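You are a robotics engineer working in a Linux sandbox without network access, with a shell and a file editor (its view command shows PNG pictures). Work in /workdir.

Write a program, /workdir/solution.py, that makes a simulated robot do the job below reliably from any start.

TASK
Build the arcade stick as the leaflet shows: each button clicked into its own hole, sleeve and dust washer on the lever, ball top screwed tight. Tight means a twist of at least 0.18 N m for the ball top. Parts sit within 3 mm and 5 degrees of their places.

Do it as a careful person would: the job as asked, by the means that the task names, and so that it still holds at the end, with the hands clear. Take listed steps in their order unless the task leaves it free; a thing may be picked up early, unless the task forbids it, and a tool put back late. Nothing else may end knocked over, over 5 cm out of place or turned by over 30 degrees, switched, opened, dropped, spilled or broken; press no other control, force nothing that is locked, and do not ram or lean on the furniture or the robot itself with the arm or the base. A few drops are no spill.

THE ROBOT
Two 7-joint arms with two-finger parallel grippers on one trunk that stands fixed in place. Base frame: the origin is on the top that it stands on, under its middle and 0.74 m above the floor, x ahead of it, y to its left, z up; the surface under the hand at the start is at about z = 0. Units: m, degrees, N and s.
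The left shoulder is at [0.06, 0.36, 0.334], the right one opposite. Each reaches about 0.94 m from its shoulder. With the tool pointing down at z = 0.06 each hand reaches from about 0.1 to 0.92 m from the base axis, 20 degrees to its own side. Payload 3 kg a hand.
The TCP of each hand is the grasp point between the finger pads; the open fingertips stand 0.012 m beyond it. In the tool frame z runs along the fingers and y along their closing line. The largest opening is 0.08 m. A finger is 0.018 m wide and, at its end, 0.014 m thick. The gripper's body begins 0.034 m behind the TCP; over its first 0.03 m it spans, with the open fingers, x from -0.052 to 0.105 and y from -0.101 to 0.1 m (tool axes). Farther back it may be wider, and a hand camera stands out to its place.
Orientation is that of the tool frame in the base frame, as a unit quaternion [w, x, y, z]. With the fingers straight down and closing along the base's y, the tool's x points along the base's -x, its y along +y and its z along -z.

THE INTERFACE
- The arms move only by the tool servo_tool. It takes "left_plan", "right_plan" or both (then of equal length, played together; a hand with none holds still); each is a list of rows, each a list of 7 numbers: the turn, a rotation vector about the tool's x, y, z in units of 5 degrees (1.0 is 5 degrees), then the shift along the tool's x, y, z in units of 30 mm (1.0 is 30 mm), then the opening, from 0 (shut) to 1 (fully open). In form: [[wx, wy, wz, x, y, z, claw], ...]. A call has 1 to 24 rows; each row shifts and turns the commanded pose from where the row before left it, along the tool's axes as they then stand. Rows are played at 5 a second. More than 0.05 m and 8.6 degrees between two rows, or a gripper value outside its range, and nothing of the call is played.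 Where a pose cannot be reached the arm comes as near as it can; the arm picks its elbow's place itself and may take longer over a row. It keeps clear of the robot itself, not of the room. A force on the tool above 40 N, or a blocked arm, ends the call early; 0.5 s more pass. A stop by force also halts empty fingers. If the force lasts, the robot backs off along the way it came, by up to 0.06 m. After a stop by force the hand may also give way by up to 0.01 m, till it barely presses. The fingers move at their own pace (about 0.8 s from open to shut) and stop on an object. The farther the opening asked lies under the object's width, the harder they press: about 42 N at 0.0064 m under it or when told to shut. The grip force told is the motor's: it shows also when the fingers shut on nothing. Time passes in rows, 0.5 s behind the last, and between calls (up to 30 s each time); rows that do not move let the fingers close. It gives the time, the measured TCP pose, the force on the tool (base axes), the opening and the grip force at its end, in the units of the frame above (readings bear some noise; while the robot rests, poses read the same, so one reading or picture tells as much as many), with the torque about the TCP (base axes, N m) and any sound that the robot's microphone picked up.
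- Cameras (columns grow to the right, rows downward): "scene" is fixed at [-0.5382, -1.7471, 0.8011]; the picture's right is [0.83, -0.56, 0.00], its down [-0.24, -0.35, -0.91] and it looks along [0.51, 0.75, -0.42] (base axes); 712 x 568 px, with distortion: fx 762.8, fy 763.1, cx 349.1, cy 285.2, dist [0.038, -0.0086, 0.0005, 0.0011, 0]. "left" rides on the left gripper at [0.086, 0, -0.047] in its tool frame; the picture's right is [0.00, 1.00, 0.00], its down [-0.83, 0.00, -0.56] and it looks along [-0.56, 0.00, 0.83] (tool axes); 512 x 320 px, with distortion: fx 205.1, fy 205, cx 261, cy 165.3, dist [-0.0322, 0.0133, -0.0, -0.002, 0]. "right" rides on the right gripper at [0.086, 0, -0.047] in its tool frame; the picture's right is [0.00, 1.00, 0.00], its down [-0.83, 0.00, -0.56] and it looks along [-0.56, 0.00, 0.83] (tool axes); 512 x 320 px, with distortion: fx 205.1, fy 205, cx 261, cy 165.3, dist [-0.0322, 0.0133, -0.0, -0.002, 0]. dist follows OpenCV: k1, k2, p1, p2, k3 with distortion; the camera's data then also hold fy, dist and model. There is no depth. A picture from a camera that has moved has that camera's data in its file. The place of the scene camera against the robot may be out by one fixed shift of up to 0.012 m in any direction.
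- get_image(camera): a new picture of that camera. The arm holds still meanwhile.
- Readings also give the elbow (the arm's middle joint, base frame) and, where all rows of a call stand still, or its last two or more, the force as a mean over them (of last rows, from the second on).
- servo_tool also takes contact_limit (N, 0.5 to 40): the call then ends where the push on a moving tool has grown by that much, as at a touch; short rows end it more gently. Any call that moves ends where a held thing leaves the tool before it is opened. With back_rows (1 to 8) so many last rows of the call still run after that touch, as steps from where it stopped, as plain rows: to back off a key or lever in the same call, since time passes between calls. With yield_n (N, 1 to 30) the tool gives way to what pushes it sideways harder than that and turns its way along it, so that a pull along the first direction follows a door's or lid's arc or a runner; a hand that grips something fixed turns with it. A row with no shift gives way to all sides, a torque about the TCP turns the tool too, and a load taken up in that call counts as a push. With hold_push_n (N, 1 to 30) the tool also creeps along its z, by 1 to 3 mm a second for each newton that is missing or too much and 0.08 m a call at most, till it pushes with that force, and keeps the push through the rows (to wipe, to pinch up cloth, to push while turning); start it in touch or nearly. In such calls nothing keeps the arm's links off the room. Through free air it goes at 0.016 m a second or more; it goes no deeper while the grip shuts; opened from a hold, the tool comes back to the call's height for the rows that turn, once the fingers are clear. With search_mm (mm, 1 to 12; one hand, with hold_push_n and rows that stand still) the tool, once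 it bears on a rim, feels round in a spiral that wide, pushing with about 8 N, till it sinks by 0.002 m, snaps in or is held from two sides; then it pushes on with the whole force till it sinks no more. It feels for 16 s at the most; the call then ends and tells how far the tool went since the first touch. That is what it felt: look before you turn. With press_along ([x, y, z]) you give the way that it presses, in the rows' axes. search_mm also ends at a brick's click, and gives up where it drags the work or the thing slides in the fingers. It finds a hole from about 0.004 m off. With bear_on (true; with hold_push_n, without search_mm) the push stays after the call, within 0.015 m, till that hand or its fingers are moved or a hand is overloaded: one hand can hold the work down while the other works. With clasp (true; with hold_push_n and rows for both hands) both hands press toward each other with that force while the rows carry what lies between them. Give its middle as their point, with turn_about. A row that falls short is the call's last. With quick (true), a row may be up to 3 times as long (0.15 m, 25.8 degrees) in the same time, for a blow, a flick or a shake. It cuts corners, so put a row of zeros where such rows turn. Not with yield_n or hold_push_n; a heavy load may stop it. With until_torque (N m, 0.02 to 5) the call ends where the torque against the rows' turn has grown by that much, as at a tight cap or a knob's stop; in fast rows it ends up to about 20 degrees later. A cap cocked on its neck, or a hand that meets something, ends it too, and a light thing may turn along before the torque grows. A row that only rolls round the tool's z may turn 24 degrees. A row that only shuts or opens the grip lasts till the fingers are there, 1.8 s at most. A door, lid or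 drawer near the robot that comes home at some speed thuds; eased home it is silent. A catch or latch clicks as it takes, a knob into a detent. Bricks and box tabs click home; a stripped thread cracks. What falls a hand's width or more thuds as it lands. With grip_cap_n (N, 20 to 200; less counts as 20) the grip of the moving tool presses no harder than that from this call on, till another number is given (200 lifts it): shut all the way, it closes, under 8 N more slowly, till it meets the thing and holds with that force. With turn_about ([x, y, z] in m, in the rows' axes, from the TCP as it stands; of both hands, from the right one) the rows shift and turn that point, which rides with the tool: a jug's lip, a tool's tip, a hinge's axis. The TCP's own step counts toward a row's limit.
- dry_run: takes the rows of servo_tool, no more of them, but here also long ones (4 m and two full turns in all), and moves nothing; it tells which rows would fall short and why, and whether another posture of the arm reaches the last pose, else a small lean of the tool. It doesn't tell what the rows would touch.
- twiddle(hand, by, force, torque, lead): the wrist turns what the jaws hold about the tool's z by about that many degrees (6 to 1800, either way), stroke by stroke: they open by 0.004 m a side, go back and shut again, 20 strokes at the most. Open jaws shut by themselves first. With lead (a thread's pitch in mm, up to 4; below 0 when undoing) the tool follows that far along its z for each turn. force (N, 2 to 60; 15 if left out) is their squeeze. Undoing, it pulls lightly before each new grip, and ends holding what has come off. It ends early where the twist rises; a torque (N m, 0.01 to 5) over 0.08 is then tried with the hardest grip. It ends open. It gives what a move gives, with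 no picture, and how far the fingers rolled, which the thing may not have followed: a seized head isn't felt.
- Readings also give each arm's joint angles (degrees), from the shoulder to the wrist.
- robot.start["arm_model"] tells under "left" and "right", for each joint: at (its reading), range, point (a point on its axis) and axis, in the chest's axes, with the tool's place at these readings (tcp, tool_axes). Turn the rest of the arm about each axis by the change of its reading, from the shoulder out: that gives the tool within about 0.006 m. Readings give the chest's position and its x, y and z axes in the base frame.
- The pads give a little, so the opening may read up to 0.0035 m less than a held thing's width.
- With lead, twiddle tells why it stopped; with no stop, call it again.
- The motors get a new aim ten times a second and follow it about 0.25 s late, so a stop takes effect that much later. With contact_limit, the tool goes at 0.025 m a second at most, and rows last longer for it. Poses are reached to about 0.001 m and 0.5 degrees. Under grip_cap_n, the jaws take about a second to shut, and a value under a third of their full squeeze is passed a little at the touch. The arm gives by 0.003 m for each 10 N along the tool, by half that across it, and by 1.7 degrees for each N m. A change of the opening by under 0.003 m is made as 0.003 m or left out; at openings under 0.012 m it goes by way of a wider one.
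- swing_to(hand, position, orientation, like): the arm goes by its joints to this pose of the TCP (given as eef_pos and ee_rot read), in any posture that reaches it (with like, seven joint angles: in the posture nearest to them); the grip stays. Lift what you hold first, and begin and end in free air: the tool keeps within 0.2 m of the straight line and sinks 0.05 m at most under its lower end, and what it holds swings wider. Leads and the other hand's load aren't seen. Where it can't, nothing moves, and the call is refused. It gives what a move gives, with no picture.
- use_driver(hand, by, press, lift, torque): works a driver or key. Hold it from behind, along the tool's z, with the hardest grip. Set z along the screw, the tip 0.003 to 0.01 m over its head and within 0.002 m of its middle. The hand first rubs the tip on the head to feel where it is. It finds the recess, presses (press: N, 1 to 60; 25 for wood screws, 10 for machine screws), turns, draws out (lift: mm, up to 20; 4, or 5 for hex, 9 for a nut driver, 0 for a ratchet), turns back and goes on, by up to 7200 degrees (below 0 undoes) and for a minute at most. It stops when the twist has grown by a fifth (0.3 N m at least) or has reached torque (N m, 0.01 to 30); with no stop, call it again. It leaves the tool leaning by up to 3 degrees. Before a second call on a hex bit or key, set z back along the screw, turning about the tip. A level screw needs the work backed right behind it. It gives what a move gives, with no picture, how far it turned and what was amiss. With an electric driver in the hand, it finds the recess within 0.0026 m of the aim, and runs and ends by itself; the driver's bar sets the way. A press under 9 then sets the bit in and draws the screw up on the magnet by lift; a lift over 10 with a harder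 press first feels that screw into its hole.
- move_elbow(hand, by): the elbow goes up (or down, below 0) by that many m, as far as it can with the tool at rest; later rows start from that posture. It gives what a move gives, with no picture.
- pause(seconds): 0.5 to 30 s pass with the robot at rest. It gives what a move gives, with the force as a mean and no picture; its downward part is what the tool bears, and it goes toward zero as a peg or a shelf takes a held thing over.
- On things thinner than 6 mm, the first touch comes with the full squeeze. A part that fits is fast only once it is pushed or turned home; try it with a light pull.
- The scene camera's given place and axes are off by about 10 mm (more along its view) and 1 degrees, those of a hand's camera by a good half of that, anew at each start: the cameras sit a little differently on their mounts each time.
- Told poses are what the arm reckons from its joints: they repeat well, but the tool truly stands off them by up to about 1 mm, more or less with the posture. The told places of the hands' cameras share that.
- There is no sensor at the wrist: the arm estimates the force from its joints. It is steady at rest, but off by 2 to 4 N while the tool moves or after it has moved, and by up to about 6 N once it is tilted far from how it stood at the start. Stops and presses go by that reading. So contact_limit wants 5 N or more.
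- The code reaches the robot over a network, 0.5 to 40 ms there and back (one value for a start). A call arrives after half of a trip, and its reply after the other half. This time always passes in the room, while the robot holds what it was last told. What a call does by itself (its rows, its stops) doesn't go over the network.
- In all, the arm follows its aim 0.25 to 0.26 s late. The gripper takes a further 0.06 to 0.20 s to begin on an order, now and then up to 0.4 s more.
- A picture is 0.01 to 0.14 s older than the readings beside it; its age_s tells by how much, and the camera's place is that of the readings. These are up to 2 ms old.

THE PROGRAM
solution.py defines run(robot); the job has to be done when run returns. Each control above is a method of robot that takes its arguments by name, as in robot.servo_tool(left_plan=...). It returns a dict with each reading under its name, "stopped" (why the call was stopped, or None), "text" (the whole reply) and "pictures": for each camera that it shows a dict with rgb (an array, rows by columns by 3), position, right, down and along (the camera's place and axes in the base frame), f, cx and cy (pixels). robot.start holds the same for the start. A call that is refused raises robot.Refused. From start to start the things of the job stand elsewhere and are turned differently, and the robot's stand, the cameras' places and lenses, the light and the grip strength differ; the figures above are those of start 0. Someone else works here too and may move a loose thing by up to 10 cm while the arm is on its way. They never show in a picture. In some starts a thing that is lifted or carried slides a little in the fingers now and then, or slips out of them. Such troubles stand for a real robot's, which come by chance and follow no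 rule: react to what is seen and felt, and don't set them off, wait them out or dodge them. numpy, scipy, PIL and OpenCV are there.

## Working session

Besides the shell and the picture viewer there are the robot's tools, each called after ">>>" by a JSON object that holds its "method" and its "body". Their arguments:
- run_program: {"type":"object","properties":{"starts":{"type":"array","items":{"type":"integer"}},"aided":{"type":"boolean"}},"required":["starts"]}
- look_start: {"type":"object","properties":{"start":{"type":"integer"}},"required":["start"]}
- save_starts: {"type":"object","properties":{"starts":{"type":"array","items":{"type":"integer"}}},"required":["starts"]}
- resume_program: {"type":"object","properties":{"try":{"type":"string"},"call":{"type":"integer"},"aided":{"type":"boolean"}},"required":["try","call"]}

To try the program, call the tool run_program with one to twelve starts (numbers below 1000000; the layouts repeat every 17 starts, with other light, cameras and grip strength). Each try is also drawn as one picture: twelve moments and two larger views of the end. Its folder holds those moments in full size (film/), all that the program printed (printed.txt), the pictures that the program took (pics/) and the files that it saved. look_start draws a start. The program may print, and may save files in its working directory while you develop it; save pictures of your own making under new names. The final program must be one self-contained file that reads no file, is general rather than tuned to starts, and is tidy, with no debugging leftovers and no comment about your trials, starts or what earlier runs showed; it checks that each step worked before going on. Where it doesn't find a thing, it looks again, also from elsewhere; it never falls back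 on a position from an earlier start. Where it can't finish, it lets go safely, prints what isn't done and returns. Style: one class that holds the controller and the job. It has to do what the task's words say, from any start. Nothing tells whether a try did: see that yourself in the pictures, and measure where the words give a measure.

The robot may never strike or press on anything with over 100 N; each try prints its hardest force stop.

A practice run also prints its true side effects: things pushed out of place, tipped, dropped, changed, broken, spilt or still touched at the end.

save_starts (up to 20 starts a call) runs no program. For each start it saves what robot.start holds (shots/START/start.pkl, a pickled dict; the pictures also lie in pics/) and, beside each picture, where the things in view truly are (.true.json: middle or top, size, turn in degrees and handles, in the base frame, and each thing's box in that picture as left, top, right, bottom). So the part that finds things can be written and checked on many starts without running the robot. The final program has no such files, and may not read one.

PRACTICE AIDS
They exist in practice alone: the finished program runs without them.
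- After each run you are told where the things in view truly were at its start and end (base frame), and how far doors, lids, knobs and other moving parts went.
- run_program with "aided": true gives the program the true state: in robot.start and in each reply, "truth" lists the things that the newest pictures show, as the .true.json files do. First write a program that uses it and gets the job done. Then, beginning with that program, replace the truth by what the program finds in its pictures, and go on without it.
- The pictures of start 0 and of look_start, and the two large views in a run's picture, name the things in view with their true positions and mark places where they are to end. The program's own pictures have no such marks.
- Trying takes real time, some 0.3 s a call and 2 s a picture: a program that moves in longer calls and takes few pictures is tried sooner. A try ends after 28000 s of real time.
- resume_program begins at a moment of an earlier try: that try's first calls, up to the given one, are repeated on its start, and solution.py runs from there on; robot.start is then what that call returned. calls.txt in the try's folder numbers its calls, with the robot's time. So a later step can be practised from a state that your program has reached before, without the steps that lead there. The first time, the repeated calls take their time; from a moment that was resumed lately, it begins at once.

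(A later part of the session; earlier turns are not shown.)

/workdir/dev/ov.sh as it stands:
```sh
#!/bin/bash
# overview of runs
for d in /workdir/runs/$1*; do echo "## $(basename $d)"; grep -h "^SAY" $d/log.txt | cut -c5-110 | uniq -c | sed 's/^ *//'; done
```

```bash
cd /workdir && ls runs | tail -12 && dev/ov.sh 032 | cut -c1-110 | head -120
```

```text
031_start220
031_start221
031_start230
032_start306
032_start307
032_start309
032_start310
032_start313
032_start315
032_start316
032_start317
032_start321
## 032_start306
1 The ball top is tightened with about 0.40 N m.
1 The arcade stick is built.
## 032_start307
1 blue: the left camera can't be brought there
1 washer: it doesn't go in
1 The ball top is tightened with about 0.33 N m.
1 The arcade stick is built.
## 032_start309
1 The ball top is tightened with about 0.52 N m.
1 The arcade stick is built.
## 032_start310
1 ball: the left arm was held up: out of reach
1 ball: it has slipped from the fingers
1 ball: the left arm was held up: out of reach
1 ball: the left arm would fall short
1 ball: the right arm would fall short
3 ball: the left arm would fall short
1 ball: the left arm was held up: out of reach
1 ball: the right arm would fall short
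1 Not fitted: ball.
## 032_start313
1 teal: it isn't where it was
1 The ball top is tightened with about 0.39 N m.
1 The arcade stick is built.
## 032_start315
1 white: it isn't where it was
1 The ball top is tightened with about 0.36 N m.
1 The arcade stick is built.
## 032_start316
1 ball: it has slipped from the fingers
2 ball: the left arm was held up: out of reach
4 ball: the right arm would fall short
1 ball: the left arm was held up: out of reach
1 ball: the right arm would fall short
1 ball: the left arm was held up: out of reach
1 Not fitted: ball.
## 032_start317
1 yellow: it isn't where it was
1 orange: the right arm would fall short
1 The ball top is tightened with about 0.23 N m.
1 The arcade stick is built.
## 032_start321
1 The ball top is tightened with about 0.49 N m.
1 The arcade stick is built.
```

```bash
cd /workdir && cat src/0_head.py src/1_util.py src/2_arm.py
```

```text
"""Builds the arcade stick: six buttons, then sleeve, dust washer and ball top.

Lengths are in m and angles in degrees. A pose is a 4 x 4 matrix in the base frame; the z axis
of a part's pose is its axis of symmetry and points to the end that is up in the finished stick.
"""
from functools import cache, partial
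from itertools import product
from types import SimpleNamespace

import cv2
import numpy as np
from scipy.spatial.transform import Rotation

HANDS = ("left", "right")
OTHER = {"left": "right", "right": "left"}
UP = np.array([0.0, 0.0, 1.0])
FIXED = 1e-6

# The arm: (a, d, cos alpha, sin alpha) of each link, and how readings become joint angles.
LINKS = ((0, 0, 1, 0), (0, 0, 0, -1), (0, 0.316, 0, 1), (0.0825, 0, 0, 1),
         (-0.0825, 0.384, 0, -1), (0, 0, 0, 1), (0.088, 0, 0, 1))
WRIST_TO_TCP = 0.207
JOINT_SIGN = {"left": np.array([-1, 1, -1, -1, -1, -1, -1]),
              "right": np.array([1, 1, 1, -1, 1, -1, 1])}
JOINT_ZERO = np.array([0, 0, 0, 0, 0, 180, 180])
# The usual posture, and two with the wrist turned outward that reach close to the arm's own foot.
SEEDS = np.array([(0.0, 10, 0, 125, 0, 45, 0), (12, 15, 0, 165, 140, 0, 0), (-12, 15, 0, 165, -140, 0, 0)])
PARKED = {"left": np.array([0.0, -35, 0, 120, 0, 95, 0]),
          "right": np.array([-30.0, -35, 0, 120, 0, 95, -30])}
# The posture in which the two hands face each other.
FACING = np.array([15.0, -24, 0, 142, 97, 77, -45])
OPENING, GAPE = 0.08, 0.013
GROOVE, FINGERTIP = 0.004, 0.012
PAD_EDGE = np.array([(0.00754, 0.01018, 0.01048), (0.00862, 0.00963, -0.00515), (-0.009, 0.00975, -0.00503)])
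LENS = np.array([0.086, 0.0, -0.047])
LENS_TILT = 34.2

# Balls that cover the robot: (link, x, y, z, radius), or (x, y, z, radius) in the tool frame.
ARM_BALLS = np.array([
    (0, 0, 0, -.11, .058), (0, 0, 0, -.17, .058), (0, 0, -.03, 0, .058), (0, 0, -.075, 0, .058),
    (0, 0, -.035, -.06, .055), (1, 0, 0, .03, .058), (1, 0, 0, .075, .058),
    (1, 0, -.06, .035, .055), (1, 0, -.12, 0, .058), (1, 0, -.17, 0, .058),
    (2, 0, 0, -.1, .06), (2, .01, .01, -.06, .055), (2, .045, .03, -.03, .055),
    (2, .08, .06, 0, .055), (2, .08, .02, 0, .055), (3, 0, 0, .02, .055), (3, 0, 0, .06, .055),
    (3, -.04, .03, .03, .055), (3, -.08, .095, 0, .06), (3, -.08, .06, 0, .055),
    (4, 0, 0, -.22, .06), (4, 0, .04, -.17, .05), (4, 0, .075, -.13, .035),
    (4, 0, .085, -.09, .035), (4, 0, .09, -.05, .035), (4, 0, .04, 0, .052),
    (4, 0, .08, 0, .052), (5, 0, 0, 0, .052), (5, .044, 0, 0, .05), (5, .088, -.01, 0, .05),
    (5, .088, .035, 0, .052), (6, 0, 0, .07, .048)])
COLUMN, FOREARM = slice(0, 10), slice(23, None)
HAND_BALLS = np.array(
    [(x, y, -.045, .011) for x in (-.011, .011) for y in np.linspace(-.094, .094, 16)]
    + [(0, y, -.078, .029) for y in np.linspace(-.078, .078, 7)]
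    + [(0, y, -.125, .034) for y in (-.07, -.035, .035, .07)]
    + [(-.044, y, z, .014) for y in (-.009, .009) for z in (-.056, -.075)]
    + [(x, y, z, .011) for y in (-.007, .007)
       for x, z in ((.099, -.054), (.107, -.066), (.095, -.074), (.087, -.062), (.06, -.083))])
FINGER_BALLS = np.array(
    [(x, y, .0075, .005) for x in (-.0045, .0045) for y in (.0045, .0115)]
    + [(0, .008, -.002, .01), (0, .015, -.016, .011), (0, .017, -.028, .012)])

# The arms' feet and the mast between them: place, pitch, half sizes and rounding. They include
# the distance that the robot itself keeps from them.
STAND = [((0.06, y, 0), 0, (0.097, 0.097, 0.16), 0.097) for y in (-0.36, 0.36)] + [
    ((0.01, y, 0), 0, (0.142, 0.11, 0.07), 0.1) for y in (-0.36, 0.36)] + [
    ((-0.03, 0, 0), 0, (0.06, 0.06, 0.11), 0.06), ((-0.05, 0, 0), 0, (0.095, 0.035, 0.118), 0.01),
    ((-0.01, 0, 0), -14, (0.035, 0.035, 1.3), 0.035)]
WALLS = np.array([0.72, 0.55])

# Half sizes of the leaflets, which lean back, and of the block with three pegs.
LEAFLET, LEAFLET_PITCH = np.array([0.1525, 0.21, 0.003]), -60
BLOCK = np.array([0.095, 0.03, 0.01])

# The case, in its own frame; its origin is the middle of the panel.
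PANEL = 0.0524
CASE = np.array([0.14, 0.085, PANEL])
LEVER = (-0.078, 0.008)
LEVER_TOP = 0.088
HOLES = {"pink": (0.093, 0.031), "teal": (0.052, 0.034), "yellow": (0.012, 0.020),
         "blue": (0.087, -0.011), "orange": (0.046, -0.008), "white": (0.006, -0.022)}
RINGS = np.array([(*LEVER, 0.0297)] + [(*hole, 0.0181) for hole in HOLES.values()])

# The parts, about their origins.
#   outline: (radius, height) along the coloured surface; drums: (radius, from, to) of what covers it
#   foot, top: how far it reaches down and up; size: the radius of the blob that it makes
#   rests: (lean, height) for each way that it can lie; hold: the height at which it is gripped
#   totter: the lean from which it still settles upright; release: the opening that lets it go
#   seat: its height over the panel once in place; entry: how far over that it meets hole or lever
#   caught: how far over the seat it is past all rims; drop: how far over the seat it is let go
#   proud: from how far over the seat it can be fastened
#   straddle, push: the opening and the forces with which the fingertips press it home
BUTTON = SimpleNamespace(
    outline=((0.012, -0.0258), (0.012, -0.0198), (0.013, -0.0198), (0.0147, -0.016),
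             (0.0147, -0.0018), (0.01675, -0.0018), (0.01675, 0.0012), (0.0123, 0.0017),
             (0.0123, 0.0055), (0.008, 0.0068), (0, 0.0072)),
    drums=((0.01675, -0.0258, 0.0017), (0.0123, 0, 0.0072)),
    radius=0.01675, foot=0.0258, top=0.0072, size=0.017,
    rests=((0, 0.0258), (82, 0.0168), (180, 0.0072)), hold=0, totter=24, release=0.04,
    seat=0.0016, entry=0.024, caught=0.018, drop=0.009, proud=0.02, straddle=0, push=(18, 30))
SLEEVE = SimpleNamespace(
    outline=((0.00675, -0.015), (0.00675, 0.015)), drums=((0.00675, -0.015, 0.015),),
    radius=0.00675, foot=0.015, top=0.015, size=0.009,
    rests=((0, 0.015), (90, 0.00675)), hold=0.009, totter=16, release=0.024,
    seat=0.0106, entry=0.04, caught=0.02, drop=0.006, proud=0.007)
WASHER = SimpleNamespace(
    outline=((0.019, -0.001), (0.019, 0.001)), drums=((0.019, -0.001, 0.001),),
    radius=0.019, foot=0.001, top=0.001, size=0.018,
    rests=((0, 0.001), (0, 0.013), (90, 0.019)), hold=0, totter=30, release=0.058,
    seat=0.001, entry=0.036, caught=0.02, drop=0.01, proud=0.03, straddle=0.02, push=(6,))
BALL = SimpleNamespace(
    outline=[(0.0172 * np.cos(a), 0.0172 * np.sin(a)) for a in np.linspace(-1.23, 1.5, 24)],
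    drums=((0.0175, -0.0175, 0.0175),),
    radius=0.0175, foot=0.0165, top=0.0175, size=0.0175,
    rests=((0, 0.0165),), hold=0, totter=10, release=0.046,
    seat=0.0421, entry=0.011, caught=0.0085, drop=0.006, proud=0.008)
SHAPES = {**dict.fromkeys(HOLES, BUTTON), "sleeve": SLEEVE, "washer": WASHER, "ball": BALL}
# Hue, how far it may be off, and the saturation from which a colour counts.
COLOURS = {"pink": (336, 20, 0.12), "teal": (183, 22, 0.15), "yellow": (47, 10, 0.36),
           "blue": (221, 16, 0.2), "orange": (24, 10, 0.45), "sleeve": (2, 14, 0.16),
           "ball": (2, 12, 0.35), "case": (255, 28, 0.03), "block": (21, 10, 0.2)}

# Screwing: the turn of one stroke, the turn that the thread takes, and the twist that is tight.
STROKE, THREAD, TIGHT = 200, 2200, 0.18
# Grasps: the tilts of the tool, and where else than mid-groove it may meet a part in a tight corner.
TILTS = (0, -6, 6, -12, 12, -18, 18, -26, 26, -34, 34, 42, 48, 54, 60)
CORNERS = np.array(list(product((-0.0065, 0.0065), (-0.02, 0, 0.02), (0.008,))))
# What it costs, as plans are rated, to set a part down and take it anew.
DETOUR = 4

def pose(place=(0, 0, 0), yaw=0.0, pitch=0.0):
    matrix = np.eye(4)
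    matrix[:3, :3] = Rotation.from_euler("ZY", (yaw, pitch), degrees=True).as_matrix()
    matrix[:3, 3] = place
    return matrix


def hand_pose(place, yaw=0.0, tilt=0.0):
    """The tool pointing down; a positive tilt raises the camera's side."""
    return pose(place, yaw, 180 + tilt)


def bearing(vector):
    return np.degrees(np.arctan2(vector[1], vector[0]))


def facing(axis, place=(0, 0, 0)):
    """A pose whose z runs along the axis and whose y is level."""
    return pose(place, bearing(axis), lean(axis))


def lean(axis):
    """The angle between an axis and straight up."""
    return np.degrees(np.arctan2(length(axis[..., :2]), axis[..., 2]))


def fallen(part):
    return lean(part[:3, 2]) > 15


def level(matrix, distance):
    """How much of a level shift by that distance can fall on each axis of a pose."""
    return distance * length(matrix[:2, :3].T)


def shifted(matrix, by):
    moved = np.array(matrix)
    moved[..., :3, 3] += by
    return moved


def nudged(matrix, by):
    """The pose shifted by by[:3] and turned in place by the rotation vector by[3:], in radians."""
    moved = shifted(matrix, by[:3])
    moved[:3, :3] = cv2.Rodrigues(np.array(by[3:], float))[0] @ matrix[:3, :3]
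    return moved


def carry(matrix, points):
    return np.asarray(points) @ np.swapaxes(matrix[..., :3, :3], -1, -2) + (
        matrix[:3, 3] if matrix.ndim == 2 else matrix[..., None, :3, 3])


def length(vectors):
    return np.linalg.norm(vectors, axis=-1)


def unit(vectors):
    return vectors / np.maximum(length(vectors), 1e-12)[..., None]


def circle(count):
    angles = np.linspace(0, 2 * np.pi, count, endpoint=False)
    return np.stack([np.cos(angles), np.sin(angles), 0 * angles], -1)


def lattice(xs, ys, z):
    x, y = np.meshgrid(xs, ys, indexing="ij")
    return np.stack([x, y, np.full_like(x, z)], -1)


def ramp(values, start, end):
    return np.clip((values - start) / (end - start), 0, 1)


def cramp(gaps):
    """What a narrow gap adds to the cost of a plan."""
    return np.where(gaps > 0.002, 6 * ramp(gaps, 0.025, 0) ** 2, np.inf)


def cheapest(plans):
    return min(plans, key=lambda plan: plan.cost)


@cache
def surface(name):
    """Points all over a part's coloured surface."""
    corners = np.array(SHAPES[name].outline)
    outline = np.concatenate([np.linspace(a, b, int(length(b - a) / 0.001) + 2)
                              for a, b in zip(corners, corners[1:])])
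    return (outline[:, None, :1] * circle(72) + outline[:, None, 1:] * UP).reshape(-1, 3)


def between_pads(shape, tool, part):
    """A part's pose in the tool frame, once the pads have centred it and squared it up."""
    held = np.linalg.inv(tool) @ part
    axis = held[:3, 2] * (-1 if shape.top == shape.foot and held[2, 2] > 0 else 1)
    return held if abs(axis[1]) > 0.7 else pose(held[:3, 3] * [1, 0, 1], 0, bearing(axis[[2, 0]]))


def rolled(before, after):
    """The ball's pose, if it was left askew and has since rolled only as far as it takes to settle."""
    if before is None or not fallen(before):
        return after
    shift = (after - before)[:3, 3]
    ball = nudged(before, [*shift, *np.cross(UP, shift) / BALL.radius])
    return ball if length(shift) < 0.015 and lean(ball[:3, 2]) > 22 else after


def blur(image, sigma):
    return cv2.GaussianBlur(np.asarray(image, np.float32), (0, 0), sigma)


def surroundings(image, radius):
    """For each pixel, the values of eight pixels on a circle round it, in rising order."""
    return np.sort([np.roll(image, offset, (0, 1)) for offset in (radius * circle(8)[:, :2]).round().astype(int)], 0)


def sample(image, pixels):
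    pixels = np.clip(pixels, -9999, 9999).astype(np.float32)
    return cv2.remap(image, pixels, None, cv2.INTER_CUBIC, borderMode=cv2.BORDER_REPLICATE)


def project(view, points):
    """The pixels of points that are given in the camera's frame."""
    depth = np.maximum(points[..., 2], 0.3 * length(points))
    x, y = points[..., 0] / depth, points[..., 1] / depth
    k1, k2, p1, p2, k3 = view.distortion
    square = x * x + y * y
    gain = 1 + square * (k1 + square * (k2 + square * k3)) + 2 * (p1 * y + p2 * x)
    bent = np.stack([x * gain + p2 * square, y * gain + p1 * square], -1)
    return bent * np.diag(view.lens)[:2] + view.lens[:2, 2]


def prism(middle, halves, rounding=0.0):
    """An obstacle: a box with these half sizes about a pose, its edges along z rounded."""
    return np.r_[np.linalg.inv(middle)[:3].ravel(), halves, rounding].astype(np.float32)


def prism_distance(points, prisms):
    """The distance of each point from each prism, below 0 inside."""
    def joined(a, b):
        return np.where((a > 0) & (b > 0), np.sqrt(a * a + b * b), np.maximum(a, b))

    points, rows = np.asarray(points, np.float32), np.transpose(prisms)
    x, y, z = (np.abs(points @ rows[4 * k:4 * k + 3] + rows[4 * k + 3]) - rows[12 + k]
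               for k in range(3))
    return joined(joined(x + rows[15], y + rows[15]) - rows[15], z)



class ArcadeStickBuilder:
    """The controller and the job."""

    def __init__(self, robot):
        self.robot = robot
        self.readings = dict(robot.start)
        model = robot.start["arm_model"]
        self.limits = {hand: np.array(model[hand]["range"]).T for hand in HANDS}
        self.shoulder = {hand: np.add(model[hand]["point"][0], robot.start["chest position"])
                         for hand in HANDS}
        self.opening = {hand: OPENING for hand in HANDS}
        self.load = {hand: np.zeros((0, 4)) for hand in HANDS}
        self.mount = {hand: np.zeros(6) for hand in HANDS}
        self.white = {hand: np.ones(3) for hand in HANDS}
        self.random = np.random.default_rng(0)
        self.sounds = ""
        self.case = None
        self.parts = {}
        self.held = None
        self.placed = False
        self.mishaps = 0
        self.balked = 0
        self.turned = 0
        self.tried = []
        self.done = []
        self.leaflets = []
        self.block = []
        self.bare = np.zeros((0, 3))
        self.stand = [prism(pose(place, 0, pitch), halves, rounding)
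                      for place, pitch, halves, rounding in STAND]
        self.scenery = [prism(pose((0.8, 0, 0)), (0.8 - front, 2, height))
                        for front, height in ((0.1, 0.1), (0.4, 0.19), (0.45, 0.29))]

    # Kinematics and clearance

    def tool(self, hand):
        matrix = pose(self.readings[f"{hand}_eef_pos"])
        turn = Rotation.from_quat(self.readings[f"{hand}_ee_rot"], scalar_first=True)
        matrix[:3, :3] = turn.as_matrix()
        return matrix

    def joints(self, hand):
        return np.array(self.readings[f"{hand}_joint angles"])

    def width(self, hand):
        return self.readings[f"{hand}_gripper_width"]

    def frames(self, hand, joints):
        """The poses of the seven links and of the tool, for any array of postures."""
        angles = np.radians(joints * JOINT_SIGN[hand] + JOINT_ZERO)
        cos, sin, one = np.cos(angles), np.sin(angles), np.ones_like(angles)
        a, d, ca, sa = np.array(LINKS).T
        steps = np.stack([cos, -sin, 0 * one, a * one,
                          sin * ca, cos * ca, -sa * one, -d * sa * one,
                          sin * sa, cos * sa, ca * one, d * ca * one,
                          0 * one, 0 * one, 0 * one, one], -1).reshape(*angles.shape, 4, 4)
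        chain = [shifted(steps[..., 0, :, :], self.shoulder[hand])]
        for link in range(1, 7):
            chain.append(chain[-1] @ steps[..., link, :, :])
        chain.append(shifted(chain[-1], WRIST_TO_TCP * chain[-1][..., :3, 2]))
        return np.stack(chain, -3)

    def strain(self, hand, joints):
        """How far each joint is from where it is at ease, from -1 to 1."""
        low, high = self.limits[hand]
        strain = (2 * joints - low - high) / (high - low)
        outward = np.abs(joints[:, 4]) > 115
        strain[outward, 4] = (joints[outward, 4] - 145 * np.sign(joints[outward, 4])) / 40
        return strain

    def solve(self, hand, goals, joints, rounds=8):
        """Leads each posture to its goal; returns the postures and which of them got there."""
        low, high = self.limits[hand] + [[3, 3, 3, 32, 3, 3, 4], [-3, -3, -3, -1.5, -3, -3, -4]]
        for left in range(rounds, -1, -1):
            frames = self.frames(hand, joints)
            tool, axes = frames[:, 7], frames[:, :7, :3, 2] * JOINT_SIGN[hand][:, None]
            turn = np.cross(tool[:, :3, :3], goals[:, :3, :3], axis=1).sum(2) / 2
            error = np.concatenate([goals[:, :3, 3] - tool[:, :3, 3], 0.25 * turn], 1)
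            if not left:
                aligned = (tool[:, :3, :3] * goals[:, :3, :3]).sum((1, 2)) > 2
                return joints, (length(error) < 4e-4) & aligned
            error *= 0.12 / np.maximum(length(error), 0.12)[:, None]
            levers = tool[:, None, :3, 3] - frames[:, :7, :3, 3]
            rates = np.concatenate([np.cross(axes, levers), 0.25 * axes], 2)
            freedom = np.clip(np.minimum(joints - low, high - joints) / 6, 0.02, 1)
            strain = self.strain(hand, joints)
            ease = -(left > 7) * (0.12 * strain * [0.3, 0.3, 1, 0, 1, 0, 0.3] + 0.2 * strain ** 9)
            spread = rates * freedom[..., None]
            gram = np.swapaxes(rates, 1, 2) @ spread + 2e-5 * np.eye(6)
            rest = error - np.einsum("nj,njk->nk", ease, rates)
            step = ease + (spread @ np.linalg.solve(gram, rest[..., None]))[..., 0]
            step *= 0.5 / np.maximum(np.abs(step).max(1), 0.5)[:, None]
            joints = np.clip(joints + np.degrees(step), low, high)

    def postures(self, hand, goals):
        """Postures that reach the goals, and which goal each of them reaches."""
        wrists = goals[:, :3, 3] - WRIST_TO_TCP * goals[:, :3, 2] - self.shoulder[hand]
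        seed, index = np.nonzero((SEEDS[:, 4:5] == 0) | (length(wrists[:, :2]) < 0.28))
        joints, goals = SEEDS[seed], goals[index]
        sign, middle = JOINT_SIGN[hand][0], self.limits[hand][:, 6].mean()
        joints[:, 0] += sign * bearing(wrists[index].T)
        rest = np.swapaxes(self.frames(hand, joints)[:, 7, :3, :3], 1, 2) @ goals[:, :3, :3]
        roll = bearing((rest[:, 0, 0] + rest[:, 1, 1], rest[:, 1, 0] - rest[:, 0, 1]))
        joints[:, 6] = (sign * roll - middle + 180) % 360 - 180 + middle
        joints, reached = self.solve(hand, goals, joints, rounds=28)
        return joints[reached], index[reached]

    def balls(self, hand, joints, width, load):
        frames = self.frames(hand, joints)
        finger = FINGER_BALLS + [0, width / 2, 0, 0]
        on_tool = np.concatenate([HAND_BALLS, finger, finger * [1, -1, 1, 1], load])
        links = frames[:, ARM_BALLS[:, 0].astype(int)]
        arm = np.einsum("nbij,bj->nbi", links[..., :3, :3], ARM_BALLS[:, 1:4]) + links[..., :3, 3]
        centres = np.concatenate([arm, carry(frames[:, 7], on_tool[:, :3])], 1)
        return centres, np.concatenate([ARM_BALLS[:, 4], on_tool[:, 3]])

    def obstacles(self, but=None):
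        things = self.scenery + self.block
        if self.case is not None:
            foot = shifted(self.case, -PANEL * UP)
            things += [prism(foot, CASE, 0.012),
                       prism(foot @ pose((*LEVER, 0)), (0.005, 0.005, LEVER_TOP), 0.005)]
        for name in self.parts.keys() - {but}:
            shape = SHAPES[name]
            part = self.seat(name) if name in self.done else self.parts[name]
            things += [prism(part @ pose((low + high) / 2 * UP), (radius, radius, (high - low) / 2), radius)
                       for radius, low, high in shape.drums]
        return things

    def room(self, points, obstacles):
        """How far points are from the table, the walls, the robot's stand and the obstacles."""
        return np.minimum.reduce([prism_distance(points, self.stand + obstacles).min(-1),
                                  points[..., 2], (WALLS - points[..., :2]).min(-1)])

    def clearance(self, hand, joints, obstacles, width=None, load=None):
        """For each posture, the least gap between this arm and anything else or itself."""
        def between(a, radii_a, b, radii_b):
            squares = ((a * a).sum(2)[..., None] + (b * b).sum(2)[:, None]
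                       - 2 * a @ np.swapaxes(b, 1, 2))
            return (np.sqrt(np.abs(squares)) - radii_a[:, None] - radii_b).min((1, 2))

        other = OTHER[hand]
        centres, radii = self.balls(hand, joints, self.width(hand) if width is None else width,
                                    self.load[hand] if load is None else load)
        posture = self.joints(other) if width is None else PARKED[other]
        far = self.balls(other, posture[None], self.width(other), self.load[other])
        room = self.room(centres[:, COLUMN.stop:], obstacles) - radii[COLUMN.stop:]
        first_finger = len(ARM_BALLS) - COLUMN.stop + len(HAND_BALLS)
        room[:, first_finger:] *= 1 if width is None else 4
        return np.minimum.reduce([
            room.min(1), between(centres, radii, *far) - 0.042,
            between(centres[:, FOREARM], radii[FOREARM], centres[:, COLUMN], radii[COLUMN]) - 0.005])

    def rate(self, hand, ways, obstacles, width, load=None):
        """Rates ways, each a few poses in a row, by clearance and ease.

        Returns each way's cost (infinite where it can't be gone) and the posture at its first pose.
        """
        ways = np.asarray(ways)
        load = np.zeros((0, 4)) if load is None else load
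        costs, starts = np.full(len(ways), np.inf), np.zeros((len(ways), 7))
        joints, index = self.postures(hand, ways[:, 0])
        first, gap, strain = joints, np.full(len(index), np.inf), np.zeros(len(index))
        for step in range(ways.shape[1]):
            if not len(index):
                return costs, starts
            before = joints
            joints, good = self.solve(hand, ways[index, step], joints, rounds=6 if step else 0)
            gap = np.minimum(gap, self.clearance(hand, joints, obstacles, width, load))
            stretch = np.clip((60 - joints[:, 3]) / 20, 0, None)
            jump = np.abs(joints - before).max(1)
            strain = np.maximum(strain, (self.strain(hand, joints) ** 8).sum(1) + stretch
                                + (joints[:, 4] / 100) ** 2 + (jump / 30) ** 2)
            good &= np.isfinite(cramp(gap)) & (jump < 45)
            joints, index, first, gap, strain = (
                values[good] for values in (joints, index, first, gap, strain))
        cost = strain + cramp(gap)
        for k in np.argsort(-cost):
            costs[index[k]], starts[index[k]] = cost[k], first[k]
        return costs, starts

    def route(self, hand, goal):
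        """Postures that lead to the goal by free, nearly straight swings."""
        start, obstacles = self.joints(hand), self.obstacles()
        ends = np.array([start, goal])
        end_gaps = self.clearance(hand, ends, obstacles) - 0.003

        def free(a, b):
            share = np.linspace(0, 1, int(length(b - a) / 4) + 3)[:, None]
            path = a + share * (b - a)
            tips = self.frames(hand, path)[:, 7, :3, 3]
            if (length(tips - tips[0] - share * (tips[-1] - tips[0])).max() > 0.16
                    or tips[:, 2].min() < tips[[0, -1], 2].min() - 0.03):
                return False
            need = np.minimum((end_gaps + margin * length(path[:, None] - ends) / 75).min(1), margin)
            return all((self.clearance(hand, path[k::4], obstacles) > need[k::4]).all()
                       for k in (2, 0, 1, 3) if k < len(path))

        margin = 0.03
        if free(start, goal):
            return [goal]
        low, high = self.limits[hand]
        trees = [[[start]], [[goal]]]
        for attempt in range(1200):
            side, scatter = attempt % 2, min(attempt // 8 / 4, 1)
            margin = np.interp(attempt, (30, 200), (0.03, 0.008))
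            branch = trees[side][self.random.integers(len(trees[side])) if scatter else -1]
            if attempt % 4 < 2 or scatter < 1:
                rise = self.random.normal(0.045 * (1 + scatter) * UP, 0.06 * scatter)
                raised = shifted(self.frames(hand, branch[-1][None])[:, 7], rise)
                via = self.solve(hand, raised, branch[-1][None], rounds=6)[0][0]
            else:
                via = branch[-1] + self.random.normal(0, 25, 7) * self.random.random()
            pull = 0.6 * scatter * self.random.random() * self.random.random(7)
            via = np.clip(via + pull * (ends[1 - side] - via), low + 2, high - 2)
            if not free(branch[-1], via):
                continue
            trees[side].append(branch + [via])
            nearest = min(trees[1 - side], key=lambda nodes: length(nodes[-1] - via))
            if free(via, nearest[-1]):
                nodes = (branch + [via] + nearest[::-1])[::1 - 2 * side]
                kept = [0]
                while kept[-1] < len(nodes) - 1:
                    kept.append(next(k for k in range(len(nodes) - 1, kept[-1], -1)
                                     if k == kept[-1] + 1 or free(nodes[kept[-1]], nodes[k])))
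                nodes = [nodes[k] for k in kept]
                for _, k in product(range(16 * (attempt > 8)), range(1, len(nodes) - 1)):
                    slack = (nodes[k - 1] + nodes[k + 1]) / 2 - nodes[k]
                    via = nodes[k] + slack * self.random.random(7) * self.random.random()
                    if free(nodes[k - 1], via) and free(via, nodes[k + 1]):
                        nodes[k] = via
                return nodes[1:]
        raise RuntimeError(f"the {hand} arm finds no way")
```

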